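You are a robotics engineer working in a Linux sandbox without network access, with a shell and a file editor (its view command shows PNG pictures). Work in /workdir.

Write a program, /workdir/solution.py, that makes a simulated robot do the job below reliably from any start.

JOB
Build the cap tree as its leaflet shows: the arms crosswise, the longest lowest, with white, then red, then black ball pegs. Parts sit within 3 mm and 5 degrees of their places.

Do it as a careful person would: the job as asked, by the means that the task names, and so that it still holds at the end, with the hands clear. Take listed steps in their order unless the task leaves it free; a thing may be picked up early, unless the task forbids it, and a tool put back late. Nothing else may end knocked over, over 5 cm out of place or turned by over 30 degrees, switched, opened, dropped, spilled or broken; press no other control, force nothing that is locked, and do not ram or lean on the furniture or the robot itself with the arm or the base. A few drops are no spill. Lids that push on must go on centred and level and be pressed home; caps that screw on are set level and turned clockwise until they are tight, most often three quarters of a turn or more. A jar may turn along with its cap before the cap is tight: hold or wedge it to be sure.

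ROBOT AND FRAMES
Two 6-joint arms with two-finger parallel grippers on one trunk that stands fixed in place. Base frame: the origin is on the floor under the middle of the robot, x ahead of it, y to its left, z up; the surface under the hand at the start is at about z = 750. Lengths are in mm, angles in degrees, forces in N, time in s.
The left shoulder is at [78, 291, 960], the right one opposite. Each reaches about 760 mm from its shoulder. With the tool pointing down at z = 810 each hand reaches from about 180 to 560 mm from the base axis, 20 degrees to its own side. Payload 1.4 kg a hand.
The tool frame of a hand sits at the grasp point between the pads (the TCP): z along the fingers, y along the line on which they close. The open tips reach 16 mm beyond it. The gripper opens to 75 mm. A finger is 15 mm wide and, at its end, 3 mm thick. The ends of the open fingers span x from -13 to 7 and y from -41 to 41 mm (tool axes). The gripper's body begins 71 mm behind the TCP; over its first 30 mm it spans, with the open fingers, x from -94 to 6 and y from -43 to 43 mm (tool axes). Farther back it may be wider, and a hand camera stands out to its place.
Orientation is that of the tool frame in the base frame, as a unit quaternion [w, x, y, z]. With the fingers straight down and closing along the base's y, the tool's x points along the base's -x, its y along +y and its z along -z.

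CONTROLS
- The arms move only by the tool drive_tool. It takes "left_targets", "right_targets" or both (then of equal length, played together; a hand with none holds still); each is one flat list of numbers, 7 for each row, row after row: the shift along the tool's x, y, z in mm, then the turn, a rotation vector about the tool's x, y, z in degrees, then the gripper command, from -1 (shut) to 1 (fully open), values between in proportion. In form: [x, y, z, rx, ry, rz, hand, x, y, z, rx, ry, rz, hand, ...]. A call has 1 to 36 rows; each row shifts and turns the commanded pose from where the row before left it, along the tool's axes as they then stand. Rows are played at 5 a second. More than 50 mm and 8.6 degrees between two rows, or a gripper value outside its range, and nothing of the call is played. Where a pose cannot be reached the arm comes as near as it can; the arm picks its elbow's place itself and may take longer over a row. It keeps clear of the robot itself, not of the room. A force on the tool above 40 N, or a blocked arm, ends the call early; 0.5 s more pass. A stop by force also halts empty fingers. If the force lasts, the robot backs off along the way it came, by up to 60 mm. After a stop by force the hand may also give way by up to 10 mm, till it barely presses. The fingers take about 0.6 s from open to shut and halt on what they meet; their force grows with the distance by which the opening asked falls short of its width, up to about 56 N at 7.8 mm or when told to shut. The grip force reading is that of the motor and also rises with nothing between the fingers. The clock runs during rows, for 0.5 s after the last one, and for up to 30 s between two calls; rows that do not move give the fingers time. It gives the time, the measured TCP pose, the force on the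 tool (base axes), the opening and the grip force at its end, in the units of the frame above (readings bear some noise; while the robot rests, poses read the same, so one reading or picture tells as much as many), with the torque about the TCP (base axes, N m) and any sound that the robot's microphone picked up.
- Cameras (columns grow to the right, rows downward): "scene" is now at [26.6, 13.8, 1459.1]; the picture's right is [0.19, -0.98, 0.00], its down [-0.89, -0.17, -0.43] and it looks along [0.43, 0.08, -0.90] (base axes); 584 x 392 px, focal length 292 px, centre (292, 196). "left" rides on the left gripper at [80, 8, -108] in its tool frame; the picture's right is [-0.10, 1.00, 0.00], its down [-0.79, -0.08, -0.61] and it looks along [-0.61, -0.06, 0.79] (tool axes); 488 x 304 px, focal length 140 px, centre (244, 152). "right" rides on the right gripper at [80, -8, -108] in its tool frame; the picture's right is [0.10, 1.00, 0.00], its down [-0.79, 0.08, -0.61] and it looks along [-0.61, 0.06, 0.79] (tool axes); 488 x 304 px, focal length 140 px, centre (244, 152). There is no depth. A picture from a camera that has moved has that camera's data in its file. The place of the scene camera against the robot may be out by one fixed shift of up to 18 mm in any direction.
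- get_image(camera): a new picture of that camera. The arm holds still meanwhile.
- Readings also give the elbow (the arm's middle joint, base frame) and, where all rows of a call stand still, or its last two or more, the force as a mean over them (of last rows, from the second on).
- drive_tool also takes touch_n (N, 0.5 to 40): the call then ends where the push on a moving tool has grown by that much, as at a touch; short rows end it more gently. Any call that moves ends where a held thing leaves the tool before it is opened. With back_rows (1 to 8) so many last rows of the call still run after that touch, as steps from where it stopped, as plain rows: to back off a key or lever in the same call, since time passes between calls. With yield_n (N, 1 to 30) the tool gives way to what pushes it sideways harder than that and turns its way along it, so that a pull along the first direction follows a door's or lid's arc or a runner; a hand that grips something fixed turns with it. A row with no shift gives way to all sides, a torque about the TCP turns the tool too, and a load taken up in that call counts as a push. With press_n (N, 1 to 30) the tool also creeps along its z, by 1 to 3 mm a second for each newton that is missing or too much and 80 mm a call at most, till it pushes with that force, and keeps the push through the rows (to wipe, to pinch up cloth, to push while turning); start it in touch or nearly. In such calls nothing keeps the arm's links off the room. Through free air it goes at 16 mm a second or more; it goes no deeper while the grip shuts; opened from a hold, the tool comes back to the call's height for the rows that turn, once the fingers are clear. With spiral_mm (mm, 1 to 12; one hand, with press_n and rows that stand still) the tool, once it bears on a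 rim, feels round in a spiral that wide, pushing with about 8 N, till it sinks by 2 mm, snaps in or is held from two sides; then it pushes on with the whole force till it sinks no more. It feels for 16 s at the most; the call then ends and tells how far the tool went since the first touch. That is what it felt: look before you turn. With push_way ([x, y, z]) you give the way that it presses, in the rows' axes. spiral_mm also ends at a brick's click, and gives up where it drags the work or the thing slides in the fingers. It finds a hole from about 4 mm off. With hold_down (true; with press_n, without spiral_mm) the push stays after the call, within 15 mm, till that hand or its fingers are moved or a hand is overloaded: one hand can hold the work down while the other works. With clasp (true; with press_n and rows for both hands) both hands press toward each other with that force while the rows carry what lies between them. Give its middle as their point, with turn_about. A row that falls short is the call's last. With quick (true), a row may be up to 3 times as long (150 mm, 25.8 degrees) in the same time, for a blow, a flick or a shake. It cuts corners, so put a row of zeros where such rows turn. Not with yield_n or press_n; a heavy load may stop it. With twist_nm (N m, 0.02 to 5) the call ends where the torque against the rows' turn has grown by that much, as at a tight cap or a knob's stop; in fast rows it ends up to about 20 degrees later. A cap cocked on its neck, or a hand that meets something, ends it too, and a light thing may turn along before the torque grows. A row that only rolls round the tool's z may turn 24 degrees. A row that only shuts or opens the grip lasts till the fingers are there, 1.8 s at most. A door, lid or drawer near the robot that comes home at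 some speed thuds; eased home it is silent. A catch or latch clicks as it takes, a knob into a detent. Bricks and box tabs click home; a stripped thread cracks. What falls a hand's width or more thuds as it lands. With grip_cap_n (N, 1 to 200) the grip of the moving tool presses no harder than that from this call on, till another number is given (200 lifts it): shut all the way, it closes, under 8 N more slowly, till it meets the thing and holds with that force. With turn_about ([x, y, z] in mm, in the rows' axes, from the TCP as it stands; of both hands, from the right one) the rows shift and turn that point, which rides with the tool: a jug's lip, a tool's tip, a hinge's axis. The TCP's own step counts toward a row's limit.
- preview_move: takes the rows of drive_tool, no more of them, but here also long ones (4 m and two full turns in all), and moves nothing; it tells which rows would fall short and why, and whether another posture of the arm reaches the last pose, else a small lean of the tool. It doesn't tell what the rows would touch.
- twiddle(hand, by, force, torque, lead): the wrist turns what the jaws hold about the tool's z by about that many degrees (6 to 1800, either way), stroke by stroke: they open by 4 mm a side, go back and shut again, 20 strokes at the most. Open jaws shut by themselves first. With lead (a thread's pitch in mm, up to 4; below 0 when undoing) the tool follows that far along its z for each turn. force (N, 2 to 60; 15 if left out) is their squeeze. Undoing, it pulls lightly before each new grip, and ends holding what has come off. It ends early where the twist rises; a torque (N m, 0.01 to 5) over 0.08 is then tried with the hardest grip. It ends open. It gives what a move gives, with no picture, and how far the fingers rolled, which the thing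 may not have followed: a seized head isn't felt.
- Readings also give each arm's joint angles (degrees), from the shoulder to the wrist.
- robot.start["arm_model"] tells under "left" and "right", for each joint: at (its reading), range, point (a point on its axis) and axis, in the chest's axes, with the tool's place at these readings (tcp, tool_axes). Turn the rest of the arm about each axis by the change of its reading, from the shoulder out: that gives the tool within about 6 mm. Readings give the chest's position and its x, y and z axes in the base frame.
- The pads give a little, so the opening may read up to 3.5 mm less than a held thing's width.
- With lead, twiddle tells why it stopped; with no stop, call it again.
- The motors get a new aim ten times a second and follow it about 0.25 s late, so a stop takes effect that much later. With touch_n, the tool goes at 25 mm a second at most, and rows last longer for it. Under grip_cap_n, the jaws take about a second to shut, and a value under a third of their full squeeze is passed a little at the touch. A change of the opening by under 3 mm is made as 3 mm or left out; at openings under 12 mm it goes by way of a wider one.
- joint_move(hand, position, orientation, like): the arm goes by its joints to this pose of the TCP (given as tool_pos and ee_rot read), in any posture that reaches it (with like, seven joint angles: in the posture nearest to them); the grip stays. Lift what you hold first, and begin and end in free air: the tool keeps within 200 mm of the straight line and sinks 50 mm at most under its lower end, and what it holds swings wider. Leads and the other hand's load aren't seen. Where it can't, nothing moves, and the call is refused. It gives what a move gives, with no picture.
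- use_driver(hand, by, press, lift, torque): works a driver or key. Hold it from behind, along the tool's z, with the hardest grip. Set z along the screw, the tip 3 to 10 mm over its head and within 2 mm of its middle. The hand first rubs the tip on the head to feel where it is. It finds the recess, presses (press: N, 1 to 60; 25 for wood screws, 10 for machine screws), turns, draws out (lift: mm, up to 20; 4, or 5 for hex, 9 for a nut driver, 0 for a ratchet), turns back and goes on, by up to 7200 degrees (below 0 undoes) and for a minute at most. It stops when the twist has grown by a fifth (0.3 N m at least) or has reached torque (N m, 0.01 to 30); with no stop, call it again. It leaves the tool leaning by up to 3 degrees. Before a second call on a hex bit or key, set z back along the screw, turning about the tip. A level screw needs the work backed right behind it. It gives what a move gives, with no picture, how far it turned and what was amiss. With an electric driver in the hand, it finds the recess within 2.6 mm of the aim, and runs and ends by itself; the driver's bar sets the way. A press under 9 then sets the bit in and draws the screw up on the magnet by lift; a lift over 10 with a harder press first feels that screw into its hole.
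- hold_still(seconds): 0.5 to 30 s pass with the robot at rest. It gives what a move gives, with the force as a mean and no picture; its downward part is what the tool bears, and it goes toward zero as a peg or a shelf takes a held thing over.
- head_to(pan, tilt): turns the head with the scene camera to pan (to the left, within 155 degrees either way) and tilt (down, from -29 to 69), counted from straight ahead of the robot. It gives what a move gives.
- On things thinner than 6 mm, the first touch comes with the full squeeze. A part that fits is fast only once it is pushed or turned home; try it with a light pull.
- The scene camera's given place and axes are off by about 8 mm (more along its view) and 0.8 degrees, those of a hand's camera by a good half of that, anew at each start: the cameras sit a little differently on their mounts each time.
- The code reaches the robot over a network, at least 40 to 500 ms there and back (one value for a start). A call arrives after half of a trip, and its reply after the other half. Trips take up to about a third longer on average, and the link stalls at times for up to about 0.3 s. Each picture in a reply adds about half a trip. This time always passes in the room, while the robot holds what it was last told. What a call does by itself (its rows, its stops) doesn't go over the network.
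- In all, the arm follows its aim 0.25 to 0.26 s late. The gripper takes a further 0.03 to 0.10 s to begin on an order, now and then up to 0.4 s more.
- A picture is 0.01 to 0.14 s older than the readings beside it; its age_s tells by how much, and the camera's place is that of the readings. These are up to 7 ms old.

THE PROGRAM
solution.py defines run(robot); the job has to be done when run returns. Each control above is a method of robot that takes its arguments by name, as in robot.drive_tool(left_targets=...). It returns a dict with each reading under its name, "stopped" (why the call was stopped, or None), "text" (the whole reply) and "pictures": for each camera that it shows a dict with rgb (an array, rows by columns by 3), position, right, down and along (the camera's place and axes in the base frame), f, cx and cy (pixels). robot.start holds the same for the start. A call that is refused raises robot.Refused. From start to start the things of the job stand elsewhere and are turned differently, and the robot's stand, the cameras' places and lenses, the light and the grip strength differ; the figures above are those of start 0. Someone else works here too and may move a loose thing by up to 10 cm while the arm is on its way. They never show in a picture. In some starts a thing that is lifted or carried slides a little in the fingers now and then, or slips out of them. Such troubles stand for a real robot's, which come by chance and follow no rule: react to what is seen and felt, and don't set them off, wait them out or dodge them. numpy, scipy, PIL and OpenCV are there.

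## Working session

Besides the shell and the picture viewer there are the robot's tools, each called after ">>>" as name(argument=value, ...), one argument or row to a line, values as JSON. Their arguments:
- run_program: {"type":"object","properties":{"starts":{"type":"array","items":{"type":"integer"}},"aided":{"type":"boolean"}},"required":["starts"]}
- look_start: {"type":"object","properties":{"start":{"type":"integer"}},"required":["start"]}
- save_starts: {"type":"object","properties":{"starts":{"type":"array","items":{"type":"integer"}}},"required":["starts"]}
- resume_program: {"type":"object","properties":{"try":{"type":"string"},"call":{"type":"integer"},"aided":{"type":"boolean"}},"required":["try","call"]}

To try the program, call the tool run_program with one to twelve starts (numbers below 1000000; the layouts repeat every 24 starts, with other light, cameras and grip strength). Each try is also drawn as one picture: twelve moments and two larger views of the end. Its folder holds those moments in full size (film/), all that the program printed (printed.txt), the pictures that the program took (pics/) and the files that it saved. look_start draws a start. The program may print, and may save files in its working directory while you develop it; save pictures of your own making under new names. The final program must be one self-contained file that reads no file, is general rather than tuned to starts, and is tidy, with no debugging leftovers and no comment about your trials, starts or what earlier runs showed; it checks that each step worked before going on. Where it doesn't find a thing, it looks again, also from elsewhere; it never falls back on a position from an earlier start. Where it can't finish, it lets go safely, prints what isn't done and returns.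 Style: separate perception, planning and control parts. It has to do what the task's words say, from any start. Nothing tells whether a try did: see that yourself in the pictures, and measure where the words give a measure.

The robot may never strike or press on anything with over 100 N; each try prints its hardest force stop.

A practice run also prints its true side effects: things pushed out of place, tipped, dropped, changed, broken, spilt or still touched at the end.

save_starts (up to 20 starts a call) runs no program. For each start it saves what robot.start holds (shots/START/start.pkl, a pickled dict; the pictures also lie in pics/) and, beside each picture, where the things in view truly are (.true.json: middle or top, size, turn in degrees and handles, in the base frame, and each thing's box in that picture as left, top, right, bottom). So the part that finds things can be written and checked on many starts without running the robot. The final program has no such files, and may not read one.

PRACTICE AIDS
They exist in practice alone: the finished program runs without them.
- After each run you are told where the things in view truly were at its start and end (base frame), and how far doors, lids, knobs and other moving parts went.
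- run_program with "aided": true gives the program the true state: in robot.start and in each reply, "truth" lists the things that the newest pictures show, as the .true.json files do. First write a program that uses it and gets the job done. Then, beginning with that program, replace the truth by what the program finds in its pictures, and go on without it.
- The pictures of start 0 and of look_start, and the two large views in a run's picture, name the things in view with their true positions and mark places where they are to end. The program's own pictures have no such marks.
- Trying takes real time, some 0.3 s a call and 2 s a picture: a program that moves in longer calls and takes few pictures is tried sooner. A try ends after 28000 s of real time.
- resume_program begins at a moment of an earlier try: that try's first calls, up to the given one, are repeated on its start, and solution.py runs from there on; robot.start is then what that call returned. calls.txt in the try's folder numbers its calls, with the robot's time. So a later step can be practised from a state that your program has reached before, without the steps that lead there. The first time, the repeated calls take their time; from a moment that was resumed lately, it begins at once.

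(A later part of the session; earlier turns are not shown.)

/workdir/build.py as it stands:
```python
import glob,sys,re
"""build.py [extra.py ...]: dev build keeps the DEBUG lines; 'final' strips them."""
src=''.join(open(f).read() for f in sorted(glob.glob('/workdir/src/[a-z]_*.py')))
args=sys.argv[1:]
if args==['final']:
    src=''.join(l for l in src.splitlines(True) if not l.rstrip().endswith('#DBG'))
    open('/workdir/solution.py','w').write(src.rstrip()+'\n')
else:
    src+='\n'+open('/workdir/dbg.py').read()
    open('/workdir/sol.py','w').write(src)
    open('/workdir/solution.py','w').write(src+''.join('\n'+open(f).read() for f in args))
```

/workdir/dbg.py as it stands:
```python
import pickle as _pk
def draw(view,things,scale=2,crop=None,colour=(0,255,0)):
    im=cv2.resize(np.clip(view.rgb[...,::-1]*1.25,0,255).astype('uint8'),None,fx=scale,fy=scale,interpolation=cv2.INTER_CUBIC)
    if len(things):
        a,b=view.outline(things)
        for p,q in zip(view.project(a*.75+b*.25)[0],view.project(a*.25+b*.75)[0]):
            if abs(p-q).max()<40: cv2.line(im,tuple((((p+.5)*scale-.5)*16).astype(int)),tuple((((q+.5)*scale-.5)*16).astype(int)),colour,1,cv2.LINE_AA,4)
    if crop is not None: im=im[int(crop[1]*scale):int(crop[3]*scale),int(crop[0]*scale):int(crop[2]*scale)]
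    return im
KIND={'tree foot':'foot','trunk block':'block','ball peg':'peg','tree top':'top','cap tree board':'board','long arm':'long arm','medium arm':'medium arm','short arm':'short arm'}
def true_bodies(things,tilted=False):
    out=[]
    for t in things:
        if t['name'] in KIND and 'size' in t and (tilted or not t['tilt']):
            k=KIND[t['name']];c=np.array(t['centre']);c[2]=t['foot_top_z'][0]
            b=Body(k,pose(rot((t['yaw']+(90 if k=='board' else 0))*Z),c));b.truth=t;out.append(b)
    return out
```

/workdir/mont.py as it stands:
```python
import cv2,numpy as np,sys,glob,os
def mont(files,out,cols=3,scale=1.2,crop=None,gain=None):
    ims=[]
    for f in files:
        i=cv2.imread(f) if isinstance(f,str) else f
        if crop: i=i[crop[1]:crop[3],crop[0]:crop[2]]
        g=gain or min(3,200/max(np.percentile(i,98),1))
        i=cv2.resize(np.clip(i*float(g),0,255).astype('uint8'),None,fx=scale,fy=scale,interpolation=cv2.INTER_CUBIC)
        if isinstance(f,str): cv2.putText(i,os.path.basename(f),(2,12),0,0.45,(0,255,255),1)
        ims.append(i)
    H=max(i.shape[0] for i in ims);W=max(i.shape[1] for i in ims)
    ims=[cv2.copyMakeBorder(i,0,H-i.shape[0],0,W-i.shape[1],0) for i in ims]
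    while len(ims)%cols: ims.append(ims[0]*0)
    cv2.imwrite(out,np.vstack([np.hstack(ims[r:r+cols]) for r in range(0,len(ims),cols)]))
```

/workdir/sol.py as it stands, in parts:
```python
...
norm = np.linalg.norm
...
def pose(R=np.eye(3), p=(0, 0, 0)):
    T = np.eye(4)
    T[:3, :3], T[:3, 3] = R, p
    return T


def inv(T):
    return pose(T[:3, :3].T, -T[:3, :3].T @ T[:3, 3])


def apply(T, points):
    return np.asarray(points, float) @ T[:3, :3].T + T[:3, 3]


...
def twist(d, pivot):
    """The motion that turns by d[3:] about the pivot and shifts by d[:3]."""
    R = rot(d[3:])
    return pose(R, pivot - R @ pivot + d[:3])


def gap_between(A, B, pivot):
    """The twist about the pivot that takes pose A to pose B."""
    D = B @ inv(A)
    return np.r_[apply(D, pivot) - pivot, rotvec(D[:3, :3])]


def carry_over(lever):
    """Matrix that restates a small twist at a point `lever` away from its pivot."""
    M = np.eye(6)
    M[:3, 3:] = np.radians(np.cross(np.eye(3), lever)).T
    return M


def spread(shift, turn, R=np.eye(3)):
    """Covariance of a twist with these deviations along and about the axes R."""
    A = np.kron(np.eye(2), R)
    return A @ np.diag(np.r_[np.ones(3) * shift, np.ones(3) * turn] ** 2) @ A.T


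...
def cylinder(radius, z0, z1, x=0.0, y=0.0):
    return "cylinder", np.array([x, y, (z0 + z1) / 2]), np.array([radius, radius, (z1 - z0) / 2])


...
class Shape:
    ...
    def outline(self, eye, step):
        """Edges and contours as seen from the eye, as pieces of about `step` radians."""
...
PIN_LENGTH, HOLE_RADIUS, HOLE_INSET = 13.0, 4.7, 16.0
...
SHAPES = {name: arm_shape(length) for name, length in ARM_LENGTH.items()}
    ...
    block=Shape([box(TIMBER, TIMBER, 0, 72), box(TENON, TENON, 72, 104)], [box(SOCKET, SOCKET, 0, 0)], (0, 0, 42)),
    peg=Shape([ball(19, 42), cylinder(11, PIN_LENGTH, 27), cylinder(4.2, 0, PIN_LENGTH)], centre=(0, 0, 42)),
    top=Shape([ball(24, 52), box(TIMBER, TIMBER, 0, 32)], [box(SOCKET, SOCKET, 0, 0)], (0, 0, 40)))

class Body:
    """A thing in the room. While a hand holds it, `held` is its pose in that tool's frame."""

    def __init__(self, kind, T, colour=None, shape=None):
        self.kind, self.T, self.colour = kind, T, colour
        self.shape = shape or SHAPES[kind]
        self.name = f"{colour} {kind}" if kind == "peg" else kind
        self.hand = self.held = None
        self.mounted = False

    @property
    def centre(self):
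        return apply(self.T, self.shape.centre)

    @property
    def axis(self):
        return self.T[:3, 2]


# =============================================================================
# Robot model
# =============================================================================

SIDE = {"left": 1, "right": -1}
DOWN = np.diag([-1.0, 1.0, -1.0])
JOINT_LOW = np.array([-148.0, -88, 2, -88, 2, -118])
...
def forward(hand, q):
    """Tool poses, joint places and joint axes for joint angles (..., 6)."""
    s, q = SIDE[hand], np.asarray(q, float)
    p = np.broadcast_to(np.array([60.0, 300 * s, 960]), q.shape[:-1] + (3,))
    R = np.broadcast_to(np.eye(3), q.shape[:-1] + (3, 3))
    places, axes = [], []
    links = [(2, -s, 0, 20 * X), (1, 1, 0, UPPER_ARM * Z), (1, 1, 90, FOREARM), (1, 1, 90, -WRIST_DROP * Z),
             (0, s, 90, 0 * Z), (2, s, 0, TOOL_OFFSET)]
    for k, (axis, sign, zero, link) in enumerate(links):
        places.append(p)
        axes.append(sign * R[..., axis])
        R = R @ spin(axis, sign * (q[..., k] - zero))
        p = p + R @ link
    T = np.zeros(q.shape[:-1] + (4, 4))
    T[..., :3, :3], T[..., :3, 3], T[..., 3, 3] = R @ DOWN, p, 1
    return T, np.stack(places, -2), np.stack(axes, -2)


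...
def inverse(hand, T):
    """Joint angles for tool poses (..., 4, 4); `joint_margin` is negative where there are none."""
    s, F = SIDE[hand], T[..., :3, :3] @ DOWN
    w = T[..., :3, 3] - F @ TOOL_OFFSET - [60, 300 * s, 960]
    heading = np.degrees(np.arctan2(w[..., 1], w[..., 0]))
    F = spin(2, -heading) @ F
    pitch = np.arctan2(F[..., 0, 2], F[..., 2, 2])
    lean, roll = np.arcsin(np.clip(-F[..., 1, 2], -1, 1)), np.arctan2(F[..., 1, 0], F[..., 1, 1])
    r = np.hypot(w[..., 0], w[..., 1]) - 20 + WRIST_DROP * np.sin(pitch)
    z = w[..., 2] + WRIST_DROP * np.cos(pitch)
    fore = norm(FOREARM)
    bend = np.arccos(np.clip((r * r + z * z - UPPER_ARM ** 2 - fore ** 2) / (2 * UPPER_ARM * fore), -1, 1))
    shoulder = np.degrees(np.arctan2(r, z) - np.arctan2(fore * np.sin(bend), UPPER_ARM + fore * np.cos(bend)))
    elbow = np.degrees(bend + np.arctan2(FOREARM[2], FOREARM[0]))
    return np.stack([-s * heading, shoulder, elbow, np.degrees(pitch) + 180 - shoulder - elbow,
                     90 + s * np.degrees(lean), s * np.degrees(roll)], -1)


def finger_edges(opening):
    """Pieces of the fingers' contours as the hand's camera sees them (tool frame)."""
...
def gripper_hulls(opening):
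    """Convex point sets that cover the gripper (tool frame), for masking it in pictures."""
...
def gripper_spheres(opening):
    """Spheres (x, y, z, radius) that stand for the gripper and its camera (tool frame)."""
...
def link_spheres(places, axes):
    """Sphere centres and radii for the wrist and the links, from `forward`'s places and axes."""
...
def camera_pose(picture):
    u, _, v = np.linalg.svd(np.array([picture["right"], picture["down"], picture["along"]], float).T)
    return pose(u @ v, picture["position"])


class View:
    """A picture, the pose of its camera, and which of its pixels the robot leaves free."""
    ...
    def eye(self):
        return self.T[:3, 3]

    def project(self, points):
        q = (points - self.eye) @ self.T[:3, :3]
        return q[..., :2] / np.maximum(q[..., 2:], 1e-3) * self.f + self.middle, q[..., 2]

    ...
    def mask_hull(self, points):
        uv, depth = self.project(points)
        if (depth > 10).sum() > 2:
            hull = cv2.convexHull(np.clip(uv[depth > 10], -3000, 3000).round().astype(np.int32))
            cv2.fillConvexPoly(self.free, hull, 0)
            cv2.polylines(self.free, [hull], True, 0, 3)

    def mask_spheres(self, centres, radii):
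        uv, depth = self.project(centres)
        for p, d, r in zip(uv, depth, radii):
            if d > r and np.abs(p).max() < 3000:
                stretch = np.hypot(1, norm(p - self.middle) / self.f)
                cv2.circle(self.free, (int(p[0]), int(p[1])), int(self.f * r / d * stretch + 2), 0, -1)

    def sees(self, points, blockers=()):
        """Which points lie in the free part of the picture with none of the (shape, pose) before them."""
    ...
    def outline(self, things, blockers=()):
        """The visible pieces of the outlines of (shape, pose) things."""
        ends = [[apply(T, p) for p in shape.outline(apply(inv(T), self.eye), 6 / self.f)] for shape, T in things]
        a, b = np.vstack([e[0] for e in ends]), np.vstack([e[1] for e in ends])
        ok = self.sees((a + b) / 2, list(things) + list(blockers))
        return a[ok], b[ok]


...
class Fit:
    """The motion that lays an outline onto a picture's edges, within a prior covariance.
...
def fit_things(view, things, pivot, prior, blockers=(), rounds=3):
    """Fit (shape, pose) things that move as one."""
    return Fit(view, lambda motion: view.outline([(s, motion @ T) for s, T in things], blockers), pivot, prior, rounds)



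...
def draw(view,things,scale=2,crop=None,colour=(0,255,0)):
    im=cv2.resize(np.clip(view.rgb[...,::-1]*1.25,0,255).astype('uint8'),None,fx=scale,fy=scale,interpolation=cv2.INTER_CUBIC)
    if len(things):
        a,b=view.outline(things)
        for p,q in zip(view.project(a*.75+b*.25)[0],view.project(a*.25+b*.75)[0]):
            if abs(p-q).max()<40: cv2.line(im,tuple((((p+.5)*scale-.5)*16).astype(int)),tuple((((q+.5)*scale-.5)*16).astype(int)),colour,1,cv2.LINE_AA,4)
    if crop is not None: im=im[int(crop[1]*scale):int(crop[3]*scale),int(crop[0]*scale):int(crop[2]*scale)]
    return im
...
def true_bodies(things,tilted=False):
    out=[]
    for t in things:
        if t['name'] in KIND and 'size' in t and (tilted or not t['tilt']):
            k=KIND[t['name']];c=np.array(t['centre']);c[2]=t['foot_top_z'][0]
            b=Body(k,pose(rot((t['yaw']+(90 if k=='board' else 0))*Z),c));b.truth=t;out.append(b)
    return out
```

```bash
cd /workdir && python3 - <<'E'
s=open('src/a_geometry.py').read()
i=s.index('class Body:')
s=s[:i]+'''class Body:
    """A thing at pose `T`. Its `parent` is None, the hand that holds it or the foot that bears it."""

    def __init__(self, kind, T, colour=None):
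        self.kind, self.T, self.colour, self.shape = kind, T, colour, SHAPES[kind]
        self.name = f"{colour} {kind}" if kind == "peg" else kind
        self.parent, self.local = None, T

    @property
    def centre(self):
        return apply(self.T, self.shape.centre)

    @property
    def axis(self):
        return self.T[:3, 2]

    @property
    def solid(self):
        return self.shape, self.T


'''
s=s.replace('cylinder(11, PIN_LENGTH, 27)','cylinder(10.5, PIN_LENGTH, 27)')
open('src/a_geometry.py','w').write(s)
E
cat > src/d_belief.py <<'E'
# =============================================================================
# Perception: what is believed about the robot and the things
# =============================================================================

ARM_ERRORS = {"base": spread(7, 1.2), "joints": np.diag([1.0, 2, 2, 2, 2, 2]) ** 2, "flange": spread(2, 0.5),
              "drift": spread(1.5, 0.25), "mount": spread(4, 0.6)}
ORIGIN = np.zeros(3)


def tool_reading(reply, hand):
    w, x, y, z = reply[f"{hand}_ee_rot"]
    return pose(Rotation.from_quat([x, y, z, w]).as_matrix(), reply[f"{hand}_tool_pos"])


def to_base(T, centre, pivot):
    """Matrix that restates a twist about `centre` of frame T as one about the pivot in base axes."""
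    return carry_over(pivot - apply(T, centre)) @ np.kron(np.eye(2), T[:3, :3])


class Belief:
    """A Kalman filter over the poses of the things and the errors of the arms and cameras.

    Each source of error has six terms. `sway` says how they move a frame: a hand, a camera
    ("camera", name) or a body.
    """

    def __init__(self, start):
        self.P, self.slots, self.error, self.bodies = np.zeros((0, 0)), {}, {}, []
        self.joints, self.opening, self.mount = {}, {}, {}
        for hand in SIDE:
            for name, covariance in ARM_ERRORS.items():
                self._open((hand, name), covariance)
            self.mount[hand] = inv(tool_reading(start, hand)) @ camera_pose(start["pictures"][hand])
        self._open(("scene", "mount"), spread(13, 1.0))
        self.mount["scene"] = camera_pose(start["pictures"]["scene"])
        self.read(start)

    def _open(self, key, covariance):
        n = len(self.P)
        self.slots[key], self.error[key] = slice(n, n + 6), np.zeros(6)
        self.P = np.pad(self.P, (0, 6))
        self.P[n:, n:] = covariance

    def add(self, body, covariance, seen_by=None):
        """Take in a body; the covariance is about its centre, in base axes, as against `seen_by`."""
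        self._open(body, np.zeros((6, 6)))
        self.bodies.append(body)
        if seen_by:
            self._restate(body, self.sway(seen_by, body.centre))
        self.loosen(body, covariance)

    def forget(self, body):
        self.bodies.remove(body)
        gone = self.slots.pop(body)
        self.P = np.delete(np.delete(self.P, gone, 0), gone, 1)
        self.slots = {key: slice(6 * k, 6 * k + 6) for k, key in enumerate(self.slots)}

    def loosen(self, body, covariance):
        """Allow for the body having moved by a twist about its centre (base axes)."""
        A = np.kron(np.eye(2), body.T[:3, :3].T)
        self.P[self.slots[body], self.slots[body]] += A @ covariance @ A.T

    def _restate(self, body, sway):
        F = np.eye(len(self.P))
        F[self.slots[body]] = np.kron(np.eye(2), body.T[:3, :3].T) @ sway
        self.P = F @ self.P @ F.T

    def attach(self, body, parent):
        """Let the body ride with another parent from now on."""
        self._restate(body, self.sway(body, body.centre) - self.sway(parent, body.centre))
        body.parent, body.local = parent, inv(self.frame(parent)) @ body.T

    def of_kind(self, name):
        return [body for body in self.bodies if name in (body.name, body.kind)]

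    def riders(self, parent):
        return [body for body in self.bodies if body.parent == parent]

    # ---- the arms

    def read(self, reply):
        for hand in SIDE:
            self.opening[hand] = reply[f"{hand}_finger_gap"]
            self.moved(hand, tool_reading(reply, hand))

    def moved(self, hand, reading):
        q, drift = inverse(hand, reading), self.slots[hand, "drift"]
        keep = np.exp(-norm(q - self.joints.get(hand, q)) / 30)
        self.P[drift] *= keep
        self.P[:, drift] *= keep
        self.P[drift, drift] += (1 - keep ** 2) * ARM_ERRORS["drift"]
        self.error[hand, "drift"] *= keep
        self.joints[hand] = q
        self._refresh()

    def _ends(self, hand):
        return (twist(self.error[hand, "base"], SHOULDER[hand]),
                twist(self.error[hand, "flange"] + self.error[hand, "drift"], ORIGIN))

    def arm(self, hand, q):
        """Like `forward`, but where the arm truly is at these joint readings."""
        base, flange = self._ends(hand)
        T, places, axes = forward(hand, q + self.error[hand, "joints"])
        return base @ T @ flange, apply(base, places), axes @ base[:3, :3].T

    def joints_for(self, hand, T):
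        """The joint readings at which the tool truly is at T."""
        base, flange = self._ends(hand)
        return inverse(hand, inv(base) @ T @ inv(flange)) - self.error[hand, "joints"]

    # ---- frames

    def frame(self, frame):
        if frame is None:
            return np.eye(4)
        if isinstance(frame, Body):
            return self.frame(frame.parent) @ frame.local
        if frame in SIDE:
            return self.arm(frame, self.joints[frame])[0]
        name = frame[1]
        return self.frame(name if name in SIDE else None) @ self.mount[name] @ twist(self.error[name, "mount"], ORIGIN)

    def sway(self, frame, pivot):
        """The frame's twist about the pivot for each error term."""
        H = np.zeros((6, len(self.P)))
        if isinstance(frame, Body):
            H = self.sway(frame.parent, pivot)
            H[:, self.slots[frame]] = to_base(frame.T, frame.shape.centre, pivot)
        elif frame in SIDE:
            T, places, axes = self.arm(frame, self.joints[frame])
            H[:, self.slots[frame, "base"]] = carry_over(pivot - SHOULDER[frame])
            H[:, self.slots[frame, "joints"]] = np.c_[np.radians(np.cross(axes, pivot - places)), axes].T
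            H[:, self.slots[frame, "flange"]] = H[:, self.slots[frame, "drift"]] = to_base(T, ORIGIN, pivot)
        elif frame is not None:
            name = frame[1]
            H = self.sway(name if name in SIDE else None, pivot)
            H[:, self.slots[name, "mount"]] = to_base(self.frame(frame), ORIGIN, pivot)
        return H

    def between(self, frame, other, pivot):
        """Sway and covariance of one frame against another."""
        H = self.sway(frame, pivot) - self.sway(other, pivot)
        return H, H @ self.P @ H.T

    def _refresh(self):
        for body in self.bodies:
            body.T = self.frame(body)

    # ---- learning

    def learn(self, H, information, pull, floor):
        """Take in a measured twist H x, given in information form, with a floor under its noise."""
        soften = np.linalg.inv(np.eye(len(H)) + information @ floor)
        information, pull = soften @ information, soften @ pull
        gain = self.P @ H.T @ np.linalg.inv(np.eye(len(H)) + information @ H @ self.P @ H.T)
        change = gain @ pull
        self.P = self.P - gain @ information @ H @ self.P
        self.P = (self.P + self.P.T) / 2
        for key, slot in self.slots.items():
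            if isinstance(key, Body):
                key.local = key.local @ twist(change[slot], key.shape.centre)
            else:
                self.error[key] += change[slot]
        self._refresh()

    def settle(self, H, values, deviations):
        """Take in that H x has these values, each within its deviation."""
        weights = np.diag(np.asarray(deviations, float) ** -2)
        self.learn(H, weights, weights @ values, 0 * weights)


E
python3 - <<'E'
s=open('/workdir/src/b_robot.py').read()
s=s.replace('''DOWN = np.diag''','''SHOULDER = {hand: np.array([60.0, 300 * side, 960]) for hand, side in SIDE.items()}
DOWN = np.diag''')
s=s.replace("np.broadcast_to(np.array([60.0, 300 * s, 960]), q.shape","np.broadcast_to(SHOULDER[hand], q.shape").replace("- [60, 300 * s, 960]","- SHOULDER[hand]")
open('/workdir/src/b_robot.py','w').write(s)
E
cat > src/e_tracking.py <<'E'
# =============================================================================
# Perception: following the known things from picture to picture
# =============================================================================


def sight_noise(view, centre, radius):
    """What a fit can't be trusted on: a fraction of a pixel, and the range told from a small outline."""
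    distance = norm(centre - view.eye)
    pixel = distance / view.f
    range_noise = 0.25 * pixel * max(1.0, distance / radius / 2)
    noise = spread(0.15 * pixel, np.degrees(0.25 * pixel / radius))
    noise[:3, :3] += np.outer(centre - view.eye, centre - view.eye) * (range_noise / distance) ** 2
    return noise


class Tracker:
    """Brings pictures into the belief."""

    def __init__(self, belief):
        self.belief = belief
        self.finger_fits = dict.fromkeys(SIDE, 0)

    def absorb(self, camera, picture):
        """Learn from a picture. Returns its view, whose `fits` tell how each body in sight matched."""
        belief, view = self.belief, View(camera, picture)
        if camera in SIDE:
            belief.moved(camera, view.T @ inv(belief.mount[camera]))
            self._fit_fingers(view)
        else:
            belief.mount[camera] = view.T
        self._mask_robot(view)
        self._register(view)
        order = sorted(belief.bodies, key=lambda b: (b.parent not in SIDE, -b.shape.radius))
        view.fits = {body: self.measure(view, body) for body in order}
        return view

    def _aim(self, view):
        view.T = self.belief.frame(("camera", view.camera))

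    def _mask_robot(self, view):
        self._aim(view)
        for hand in SIDE:
            T, places, axes = self.belief.arm(hand, self.belief.joints[hand])
            opening = self.belief.opening[hand]
            if hand == view.camera:
                for hull in gripper_hulls(opening):
                    view.mask_hull(apply(T, hull))
            else:
                spheres = gripper_spheres(opening)
                view.mask_spheres(apply(T, spheres[:, :3]), spheres[:, 3] + 6)
                view.mask_spheres(*link_spheres(places, axes))

    def _fit_fingers(self, view):
        """Find how the camera sits on its gripper, from the first pictures of the empty fingers."""
        belief, hand = self.belief, view.camera
        if self.finger_fits[hand] >= 5 or belief.riders(hand) or belief.opening[hand] < 30:
            return
        self._aim(view)
        T = belief.frame(hand)
        H, S = belief.between(hand, ("camera", hand), T[:3, 3])
        ends = finger_edges(belief.opening[hand])
        fit = Fit(view, lambda motion: [apply(motion @ T, p) for p in ends], T[:3, 3], S + spread(1, 0.2))
        if fit.quality > 0.6:
            self.finger_fits[hand] += 1
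            belief.learn(H, fit.information, fit.pull, spread((1, 1, 2.5), 1, T[:3, :3]))

    def _register(self, view):
        """Place the camera against all the things at rest, taken as one."""
        belief = self.belief
        resting = [body for body in belief.bodies if body.parent not in SIDE]
        if not resting:
            return
        board = belief.of_kind("board")[0]
        H, S = belief.between(board, ("camera", view.camera), view.eye)
        carried = [body.solid for body in belief.bodies if body.parent in SIDE]
        fit = fit_things(view, [body.solid for body in resting], view.eye, 1.5 * S + spread(1, 0.2), carried)
        view.registration = fit
        if fit.size > 20 and fit.quality > 0.3:
            belief.learn(H, fit.information, fit.pull, spread(2, 0.4))

    def measure(self, view, body, slack=0.0):
        """Fit one body where it is expected, give or take `slack`, and learn from a good match."""
        belief = self.belief
        self._aim(view)
        H, S = belief.between(body, ("camera", view.camera), body.centre)
        others = [other.solid for other in belief.bodies if other is not body]
        floor = sight_noise(view, body.centre, body.shape.radius)
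        fit = fit_things(view, [body.solid], body.centre, 2 * S + spread(0.7, 0.3) + slack, others)
        fit.found = fit.size > 5 and fit.quality > 0.4
        if fit.found:
            belief.P += 0  #DBG
            belief.learn(H, fit.information, fit.pull, floor)
        self._aim(view)
        return fit


E
python3 build.py; cat > t2.py <<'E'
import pickle,sys,time
from sol import *
np.set_printoptions(precision=1,suppress=True,linewidth=200)
run=sys.argv[1]
start,log=pickle.load(open(f'runs/{run}/log.pkl','rb'))
things,res=pickle.load(open(f'runs/{run}/fit2.pkl','rb'))
B=Belief(start);tr=Tracker(B);rng=np.random.default_rng(0)
for b in true_bodies(things):
    b.T0=b.T.copy()
    if b.kind!='board': b.T=b.local=twist(rng.normal(size=6)*[2,2,0,0,0,2],b.centre)@b.T
    B.add(b,spread((2,2,.2),(.2,.2,2)) if b.kind!='board' else spread(.01,.01))
for r,p in log:
    B.read(r);cam=list(p['pictures'])[0]
    t=time.time()
    if cam in SIDE: B.moved(cam,camera_pose(p['pictures'][cam])@inv(B.mount[cam]))
    C0=B.frame(('camera',cam));v=tr.absorb(cam,p['pictures'][cam])
    piv=v.eye+v.T[:3,2]*140
    print(cam,'%.1fs'%(time.time()-t),'innov',gap_between(C0,v.T,piv),'reg q %.2f'%v.registration.quality,' '.join('%s%.1f'%(b.kind[0],f.quality) for b,f in v.fits.items() if f.size>5))
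for b in B.bodies: print(b.kind,gap_between(b.T0,b.T,b.centre),np.sqrt(np.diag(B.P)[B.slots[b]]))
for k,e in B.error.items():
    if not isinstance(k,Body): print(k,e,np.sqrt(np.diag(B.P)[B.slots[k]]))
E
python3 t2.py 006_start8
```

```text
scene 0.3s innov [11.6 37.3 12.  -0.1 -4.7 10.1] reg q 0.62 b0.7 l0.8 f0.7 m0.9 s0.8 b0.8 b0.7 t0.6 p1.0 p0.8 p0.8 p0.8 p0.8 p0.9
left 0.3s innov [-9.7 -0.7  6.4 -2.7 -1.8  2.3] reg q 0.53 b0.6 l0.7 f0.7 s0.5 b0.8 b0.6 t0.8 p0.5 p0.6 p0.8 p0.8 p0.8 p0.8
left 0.2s innov [-1.5 -4.1 -5.1  0.1  0.2  0.3] reg q 0.61 b0.6 l0.8 f0.6 m0.8 s0.8 b0.8 b0.6 t0.8 p0.7 p0.6 p0.7 p0.8 p0.8 p0.9
left 0.2s innov [ 0.7 -1.6 -0.3 -0.5 -0.5  0.1] reg q 0.57 b0.5 l0.7 f0.5 m0.9 s0.8 b0.7 t0.8 p0.8 p0.9 p0.5
left 0.2s innov [-2.  -2.1 -1.3  0.2 -0.  -0.1] reg q 0.62 b0.6 l0.8 f0.6 m0.8 s0.8 b0.7 b0.6 t0.7 p0.7 p0.5 p0.8 p0.8 p0.8 p0.9
left 0.2s innov [ 0.9  0.8  0.2  0.  -0.   0.2] reg q 0.62 b0.6 l0.8 f0.5 m0.8 s0.8 b0.7 b0.6 t0.7 p0.7 p0.5 p0.7 p0.8 p0.7 p0.8
left 0.2s innov [-0.8 -0.6 -0.2  0.   0.  -0.2] reg q 0.63 b0.6 l0.9 f0.6 m0.8 s0.8 b0.7 b0.7 t0.8 p0.6 p0.5 p0.7 p0.8 p0.7 p0.8
left 0.2s innov [-0.6  0.4  0.5 -0.  -0.1  0. ] reg q 0.56 b0.5 l0.9 f0.6 m0.8 s0.8 b0.7 b0.7 t0.8 p0.7 p0.5 p0.7 p0.9 p0.8 p0.8
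left 0.2s innov [ 2.9  0.3 -0.4 -0.2  0.1  0.1] reg q 0.64 b0.7 l0.7 f0.6 m0.7 s0.6 b0.7 t0.7 p0.9 p0.6 p0.7 p0.8 p0.6 p0.7
left 0.1s innov [-2.2 -4.4  0.4  0.1  0.   0. ] reg q 0.56 b0.3 l0.6 f0.6 m0.9 s0.8
left 0.1s innov [ 0.3 -2.5 -1.   0.2  0.2  0.3] reg q 0.65 b0.8 l0.8 f0.5 s0.7 b0.8 p0.6 p0.8
left 0.1s innov [ 0.9  1.1  0.1  0.1 -0.1  0.1] reg q 0.68 b0.8 l0.8 f0.5 s0.8 b0.8 p0.7 p0.8
left 0.1s innov [ 0.2  0.2  0.2  0.  -0.   0. ] reg q 0.67 b0.8 l0.8 f0.5 s0.8 b0.7 p0.4 p0.8
left 0.1s innov [ 0.6 -0.6  0.3  0.1  0.1  0.1] reg q 0.65 b0.7 l0.8 f0.6 m0.7 s0.8 b0.8 t0.7 p0.7 p0.8 p0.7
left 0.1s innov [ 1.7 -0.2  0.   0.1  0.3 -0. ] reg q 0.60 b0.7 f0.5 b0.6 b0.8 t0.7 p0.6 p0.8 p0.8 p0.9 p0.8
left 0.2s innov [ 0.1  0.7 -0.   0.  -0.1  0.1] reg q 0.63 b0.7 l0.7 f0.5 s0.7 b0.7 b0.8 t0.8 p0.5 p0.6 p0.7 p0.7 p0.7
left 0.2s innov [ 1.9  0.5 -0.8 -0.2  0.  -0.1] reg q 0.60 b0.7 l0.8 f0.5 m0.9 s0.7 b0.8 t0.6 p0.7 p0.8 p0.7 p0.6
left 0.2s innov [ 0.1 -0.  -0.4 -0.   0.  -0. ] reg q 0.61 b0.7 l0.9 f0.5 m0.9 s0.7 b0.9 t0.7 p0.7 p0.8 p0.7 p0.7
left 0.2s innov [-0.2 -0.5 -0.3 -0.   0.  -0.1] reg q 0.60 b0.7 l0.8 f0.5 m0.9 s0.7 b0.8 t0.7 p0.6 p0.8 p0.7 p0.6
left 0.2s innov [-1.6 -0.9  0.2 -0.2 -0.  -0. ] reg q 0.63 b0.6 l0.8 f0.6 m0.8 s0.8 b0.9 t0.7 p0.7 p0.7 p0.7
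left 0.1s innov [ 1.6  1.8  0.7 -0.   0.2  0.1] reg q 0.66 b0.8 l0.9 f0.5 m0.8 s0.8 b0.9 t0.7 p0.7
left 0.2s innov [-0.4  1.2 -1.1 -0.3 -0.2 -0.1] reg q 0.60 b0.6 l0.7 f0.6 m0.8 s0.7 b0.7 t0.9 p0.6 p0.7 p0.8 p0.7 p0.8 p0.7
left 0.2s innov [ 2.5  0.8 -0.8  0.   0.   0.2] reg q 0.64 b0.6 l0.9 f0.6 m0.9 s0.9 b0.7 b0.6 p0.7 p0.6 p0.7 p0.8 p0.8 p0.8
left 0.2s innov [-0.3 -0.5 -0.2  0.1  0.   0. ] reg q 0.64 b0.6 l0.9 f0.6 m0.9 s0.9 b0.6 p0.8 p0.6 p0.8 p0.7 p0.7 p0.7
left 0.2s innov [-0.2 -0.2 -0.2 -0.1  0.  -0.1] reg q 0.67 b0.6 l0.9 f0.6 m0.9 s0.9 b0.7 p0.8 p0.6 p0.8 p0.8 p0.7 p0.8
left 0.2s innov [-0.5  0.6 -1.   0.3 -0.3  0.1] reg q 0.64 b0.7 l0.9 f0.6 m0.5 s0.8 b0.8 b0.8 t0.7 p0.5
left 0.2s innov [ 0.3  0.3  1.  -0.1  0.2  0. ] reg q 0.65 b0.6 l0.8 f0.5 m0.7 s0.8 b0.7 b0.7 t0.7 p0.7 p0.6 p0.8 p0.7 p0.7 p0.9
left 0.2s innov [ 0.5  0.6 -2.1 -0.3 -0.4 -0.3] reg q 0.53 b0.4 l0.6 f0.6 m0.7 s0.6 b0.8 b0.7 t0.8 p0.5 p0.7 p0.8 p0.7 p0.9 p0.8
left 0.1s innov [1.8 0.7 0.  0.2 0.1 0.2] reg q 0.61 b0.8 f0.5 b0.5 t0.7 p0.7 p0.8 p0.8 p0.9 p0.8
left 0.1s innov [ 0.3 -0.  -0.1  0.   0.   0.1] reg q 0.61 b0.8 f0.5 b0.6 t0.7 p0.5 p0.8 p0.7 p0.9 p0.7
left 0.1s innov [-1.4 -1.6 -0.4  0.   0.  -0.2] reg q 0.61 b0.8 f0.5 b0.9 b0.5 t0.7 p0.5 p0.8 p0.8 p0.8
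left 0.2s innov [-0.  -0.8  1.2 -0.5 -0.7 -0.1] reg q 0.62 b0.7 l0.6 f0.7 m0.7 s0.8 b0.8 b0.6 t0.7 p0.5 p0.8 p0.9 p0.8
left 0.1s innov [0.8 1.1 0.1 0.2 0.1 0.2] reg q 0.62 b0.8 f0.5 b0.6 t0.7 p0.6 p0.8 p0.8
left 0.2s innov [ 0.6  0.6  0.8  0.2  0.1 -0. ] reg q 0.61 b0.8 f0.6 s0.8 b0.8 b0.6 t0.7 p0.6 p0.8 p0.9 p0.8
left 0.2s innov [-0.3 -1.7 -0.5  0.2 -0.1 -0. ] reg q 0.58 b0.4 l0.7 f0.6 m0.8 s0.8 b0.8 t0.7 p0.7 p0.7 p0.7 p0.7 p0.7 p0.8
left 0.1s innov [-1.  -0.5 -0.9  0.2 -0.1 -0. ] reg q 0.54 b0.2 l0.7 f0.6 m0.8 s0.7 b0.9
left 0.2s innov [ 0.5  0.1 -0.1  0.  -0.   0.1] reg q 0.55 b0.3 l0.8 f0.6 m0.8 s0.7 b0.8 t0.7 p0.8 p0.7 p0.7 p0.8
left 0.1s innov [ 2.6  0.8  0.5 -0.   0.4  0.2] reg q 0.69 b0.8 l0.8 f0.5 m0.8 s0.8 b0.8 t0.8
left 0.1s innov [-0.  -2.3  0.9  0.4  0.  -0.1] reg q 0.62 b0.7 f0.5 b0.7 t0.8 p0.9 p0.8 p0.9 p0.9
right 0.2s innov [ 3.1 -0.9 -2.8 -1.1  1.8  1.8] reg q 0.71 b0.9 l0.9 f0.5 m0.9 s0.8 b0.9 t0.8 p0.9 p1.0
right 0.2s innov [-1.4 -0.2 -3.6 -0.6 -0.3 -0.1] reg q 0.73 b0.8 l0.9 f0.6 m0.9 s0.8 b0.7 b0.7 t0.9 p0.7 p0.8 p0.8 p0.7 p0.8 p0.8
right 0.2s innov [-1.8 -3.7  0.5  0.1 -0.8  0. ] reg q 0.61 b0.6 l0.9 f0.6 m0.6 s0.9 b0.6 b0.7 t0.7 p0.6 p0.8 p0.8 p0.9
right 0.2s innov [-0.5 -0.2  1.9 -0.1 -0.  -0.2] reg q 0.72 b0.7 l0.8 f0.6 m0.9 s0.8 b0.8 t0.8 p1.0 p0.7 p0.8 p0.9 p0.8
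right 0.2s innov [ 0.5 -0.2  0.5 -0.   0.  -0.1] reg q 0.71 b0.7 l0.8 f0.6 m0.9 s0.8 b0.8 t0.7 p1.0 p0.7 p0.8 p0.8 p0.8
right 0.1s innov [ 0.3  0.4  0.5 -0.  -0.  -0. ] reg q 0.71 b0.7 l0.8 f0.5 m0.9 s0.9 b0.8 t0.8 p0.6 p0.8 p0.8 p0.8
right 0.2s innov [ 0.   0.7 -0.7 -0.  -0.1  0.2] reg q 0.64 b0.7 l0.8 f0.6 m1.0 s0.7 b0.7 b0.7 p0.7 p0.9 p0.7
right 0.2s innov [ 0.8  0.4  1.2 -0.   0.1 -0.2] reg q 0.71 b0.8 l0.9 f0.6 m1.0 s0.9 b1.0 t0.8 p0.9 p0.8 p0.7 p0.9
right 0.2s innov [-0.8 -1.  -2.2  0.1  0.1 -0.1] reg q 0.67 b0.8 l0.8 f0.6 m0.9 s0.8 b0.7 t0.8 p0.6 p0.8 p0.7 p0.7
right 0.2s innov [-0.9 -1.6 -1.2  0.1 -0.2 -0.1] reg q 0.68 b0.7 l0.8 f0.6 m0.8 s0.8 b0.7 t0.8 p1.0 p0.7 p0.9 p0.7 p0.8
right 0.2s innov [-0.2 -0.4 -0.5  0.1  0.   0.1] reg q 0.67 b0.7 l0.8 f0.7 m0.9 s0.8 b0.7 t0.8 p0.9 p0.8 p0.8 p0.7 p0.8
right 0.2s innov [-0.5  0.  -0.   0.  -0.  -0. ] reg q 0.68 b0.7 l0.8 f0.7 m0.8 s0.8 b0.7 t0.8 p1.0 p0.7 p0.9 p0.7 p0.7
right 0.2s innov [-0.1  1.  -1.2 -0.   0.   0. ] reg q 0.68 b0.7 l0.9 f0.6 m0.9 s0.8 b0.7 t0.9 p0.6 p0.8 p0.9 p0.7 p0.8 p0.8
right 0.1s innov [-0.9  3.2  0.7 -0.3  0.  -0. ] reg q 0.69 b0.9 l0.8 f0.5 m0.9 s0.8 b0.8
right 0.1s innov [-0.6 -1.4 -1.2  0.  -0.1 -0.1] reg q 0.68 b0.7 l0.8 f0.7 m0.7 s0.8 b0.8 t0.8 p0.7 p0.8 p0.7 p0.7
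right 0.2s innov [ 1.9  1.6  1.3 -0.4 -0.2  0.3] reg q 0.69 b0.7 l0.9 f0.6 m0.9 s0.9 b0.8 b0.7 t0.7 p1.0 p0.6 p0.9 p0.9 p0.9 p0.8
right 0.2s innov [-0.6 -0.3  0.2 -0.1  0.1 -0. ] reg q 0.69 b0.7 l0.9 f0.6 m0.9 s0.9 b0.8 b0.7 t0.7 p0.9 p0.7 p0.9 p0.8 p0.8 p0.8
right 0.2s innov [ 1.1 -0.9 -0.1 -0.  -0.1 -0.2] reg q 0.70 b0.7 l0.9 f0.6 m0.9 s0.9 b0.8 b0.7 t0.6 p0.9 p0.7 p0.9 p0.9 p0.8 p0.8
right 0.2s innov [-1.   1.2 -0.6 -0.1  0.2  0. ] reg q 0.75 b0.8 l0.9 f0.6 m0.9 s0.8 b0.7 t0.8 p0.8 p0.7 p0.7 p0.7 p0.7 p0.8
right 0.2s innov [ 0.6 -0.2 -0.4 -0.1 -0.  -0.1] reg q 0.73 b0.8 l0.9 f0.6 m0.9 s0.8 b0.8 t0.9 p0.8 p0.8 p0.8 p0.7 p0.7 p0.7
right 0.1s innov [ 0.1  1.7  0.8 -0.2  0.1  0. ] reg q 0.73 b0.7 l0.9 f0.6 m1.0 s0.9 t0.7 p0.9 p0.9
right 0.1s innov [-0.3  2.2 -0.5 -0.5  0.1  0. ] reg q 0.70 b0.9 l0.8 f0.5 m1.0 s0.8 b0.8
right 0.1s innov [ 1.3 -0.6  0.2  0.1 -0.1 -0.1] reg q 0.68 b0.9 l0.8 f0.5 m1.0 s0.7 b0.8
right 0.1s innov [-0.  -0.2  0.4  0.1  0.  -0.1] reg q 0.71 b0.9 l0.9 f0.5 m1.0 s0.8 b0.8
right 0.2s innov [-2.   0.8 -1.   0.1 -0.1 -0.2] reg q 0.58 b0.5 l0.9 f0.6 s0.8 b0.8 b0.7 t0.9 p0.6 p0.7 p0.8 p0.8 p0.9 p0.8
right 0.1s innov [0.2 1.6 1.1 0.  0.3 0.1] reg q 0.73 b0.9 l0.9 f0.6 m0.9 s0.8 t0.8 p0.8 p0.9
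right 0.1s innov [ 0.7 -0.2  0.1 -0.2  0.  -0.1] reg q 0.75 b0.8 l0.9 f0.6 m0.9 s0.9 t0.8 p0.8 p0.8
right 0.1s innov [-0.8  0.6 -2.6  0.3 -0.3  0.2] reg q 0.68 b0.8 l0.9 f0.6 m0.8 s0.8 b0.6 t0.8 p0.7
right 0.1s innov [-0.5  0.2 -0.3  0.1 -0.1  0. ] reg q 0.69 b0.8 l0.8 f0.6 m0.9 s0.8 b0.6 t0.8 p0.7
right 0.1s innov [ 1.  -1.1 -0.  -0.  -0.1 -0.2] reg q 0.68 b0.8 l0.9 f0.5 m0.9 s0.8 b0.6 t0.8 p0.8
right 0.1s innov [ 1.3 -0.4 -0.3  0.1 -0.1  0.1] reg q 0.65 b0.8 l0.9 f0.6 m0.7 s0.8 b0.7 p0.8 p0.8
right 0.2s innov [ 0.9  0.6 -0.3 -0.1 -0.2 -0.1] reg q 0.76 b0.7 l0.9 f0.6 m0.9 s0.9 b0.9 t0.8 p0.8 p0.7 p0.8 p0.8 p0.8 p0.7
right 0.2s innov [-1.5  0.1 -0.7 -0.1  0.1  0. ] reg q 0.65 b0.6 l0.9 f0.5 m0.9 s0.8 b0.9 b0.7 t0.7 p0.8 p0.6 p0.6 p0.8 p0.8 p0.9
right 0.1s innov [-1.1  1.1 -0.7  0.1 -0.1  0.2] reg q 0.66 b0.8 l0.7 f0.6 m0.9 s0.7 b0.8 p0.7
right 0.1s innov [ 0.8 -0.4 -0.4 -0.1  0.  -0.1] reg q 0.66 b0.8 l0.7 f0.6 m0.9 s0.7 b0.8 p0.7
right 0.1s innov [-0.  -0.3 -0.5  0.1  0.1 -0. ] reg q 0.68 b0.8 l0.7 f0.6 m0.9 s0.7 b0.8 p0.8
right 0.2s innov [-0.5 -1.9  0.9  0.1  0.1 -0.1] reg q 0.67 b0.7 l0.8 f0.5 m0.9 s0.8 b0.8 b0.6 p0.9 p0.6 p0.9 p0.7 p0.7 p0.8
right 0.1s innov [ 1.2  0.3  1.  -0.   0.2 -0.2] reg q 0.70 b0.8 l1.0 f0.6 s0.9 t0.8 p0.9 p1.0
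foot [ 0.7  3.7  4.7 -0.3 -0.9  0.3] [0.1 0.1 0.1 0.  0.  0.1]
long arm [ 0.   4.8 -1.3 -1.2 -0.1 -0.3] [0.1 0.1 0.1 0.1 0.1 0.1]
peg [-0.7  1.2 -0.1  0.2  0.  -0.6] [0.1 0.1 0.1 0.2 0.2 2. ]
peg [ 1.1 -1.   0.   0.1  0.1  0.7] [0.2 0.2 0.2 0.2 0.2 2. ]
block [ 2.1  3.4 -0.4 -0.  -0.   0.6] [0.1 0.2 0.1 0.1 0.1 0.2]
medium arm [-0.2  4.1 -0.6 -1.2  0.  -0.2] [0.2 0.2 0.1 0.1 0.1 0.1]
peg [ 1.7  0.6 -0.2 -0.   0.2  3. ] [0.1 0.2 0.1 0.2 0.2 2. ]
peg [-0.4 -1.1 -0.2  0.2  0.   3.9] [0.2 0.3 0.2 0.2 0.2 2. ]
block [-1.2 -1.5  0.4  0.   0.1 -0.5] [0.2 0.2 0.2 0.1 0.1 0.2]
short arm [ 0.2  4.5 -1.  -1.1 -0.1 -0.2] [0.1 0.1 0.1 0.1 0.1 0.1]
peg [ 1.1  0.2 -0.4  0.   0.  -0.5] [0.1 0.2 0.1 0.2 0.2 2. ]
peg [ 0.2  1.4 -0.6 -0.   0.1  1.4] [0.1 0.1 0.1 0.2 0.2 2. ]
top [ 2.6  0.7 -0.4 -0.1  0.1  0.2] [0.2 0.2 0.1 0.2 0.2 0.3]
board [ 0. -0. -0.  0. -0.  0.] [0. 0. 0. 0. 0. 0.]
('left', 'base') [-11.    6.4  -1.9  -0.1  -1.8   0. ] [1.  1.  3.2 0.2 0.2 0.8]
('left', 'joints') [-0.   1.1  0.3 -3.3  0.   2.7] [0.8 0.3 0.7 0.7 0.1 0.6]
('left', 'flange') [ 1.1 -0.8 -3.5  0.   0.1 -0.3] [0.7 0.7 1.3 0.3 0.3 0.5]
('left', 'drift') [-0.  0.  0.  0.  0. -0.] [1.5 1.5 1.5 0.2 0.2 0.2]
('left', 'mount') [-0.6  1.5 -2.6  0.2  0.1 -0.1] [1.  1.  0.8 0.3 0.4 0.4]
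('right', 'base') [ 3.9  3.7  3.7 -0.4 -1.1  0. ] [1.1 1.1 2.9 0.2 0.2 0.8]
('right', 'joints') [-0.5  1.3  0.7  0.2 -1.4 -1.6] [0.8 0.3 0.5 0.5 0.1 0.6]
('right', 'flange') [ 0.3 -0.5 -3.8 -0.1  0.2 -0.1] [0.8 0.7 1.3 0.3 0.3 0.5]
('right', 'drift') [-0.8 -0.9 -1.  -0.2  0.1  0.2] [0.6 0.5 0.5 0.1 0.1 0.1]
('right', 'mount') [-2.9 -1.7  1.5  0.1  0.4  0. ] [1.  1.  0.8 0.3 0.4 0.4]
('scene', 'mount') [-12.1  -2.1  -0.2  -0.4   0.1  -0.2] [1.3 1.4 0.5 0.1 0.1 0.1]
```

```bash
cd /workdir && cat > t1.py <<'E'
import pickle
from sol import *
from mont import mont
V=pickle.load(open('V.pkl','rb'))
c=[]
for v,B in V:
    for b in B:
        if b.kind in('foot',):
            uv,d=v.project(b.centre[None])
            if v.sees(b.centre[None])[0] and d[0]>0 and 80<uv[0,0]<400 and 60<uv[0,1]<260: c.append((norm(b.centre-v.eye),v,b,uv[0],B))
c.sort(key=lambda x:x[0])
ims=[]
for d,v,b,uv,B in c[:18:3]:
    ims.append(draw(v,[(b.shape,b.T) for b in B],3,(uv[0]-80,max(0,uv[1]-90),uv[0]+80,uv[1]+70)));print(round(d),b.kind)
mont(ims,'v/a.png',3,1,gain=1)
E
python3 dim3.py >/dev/null; python3 t1.py
```

```text
243 foot
261 foot
264 foot
268 foot
270 foot
273 foot
```

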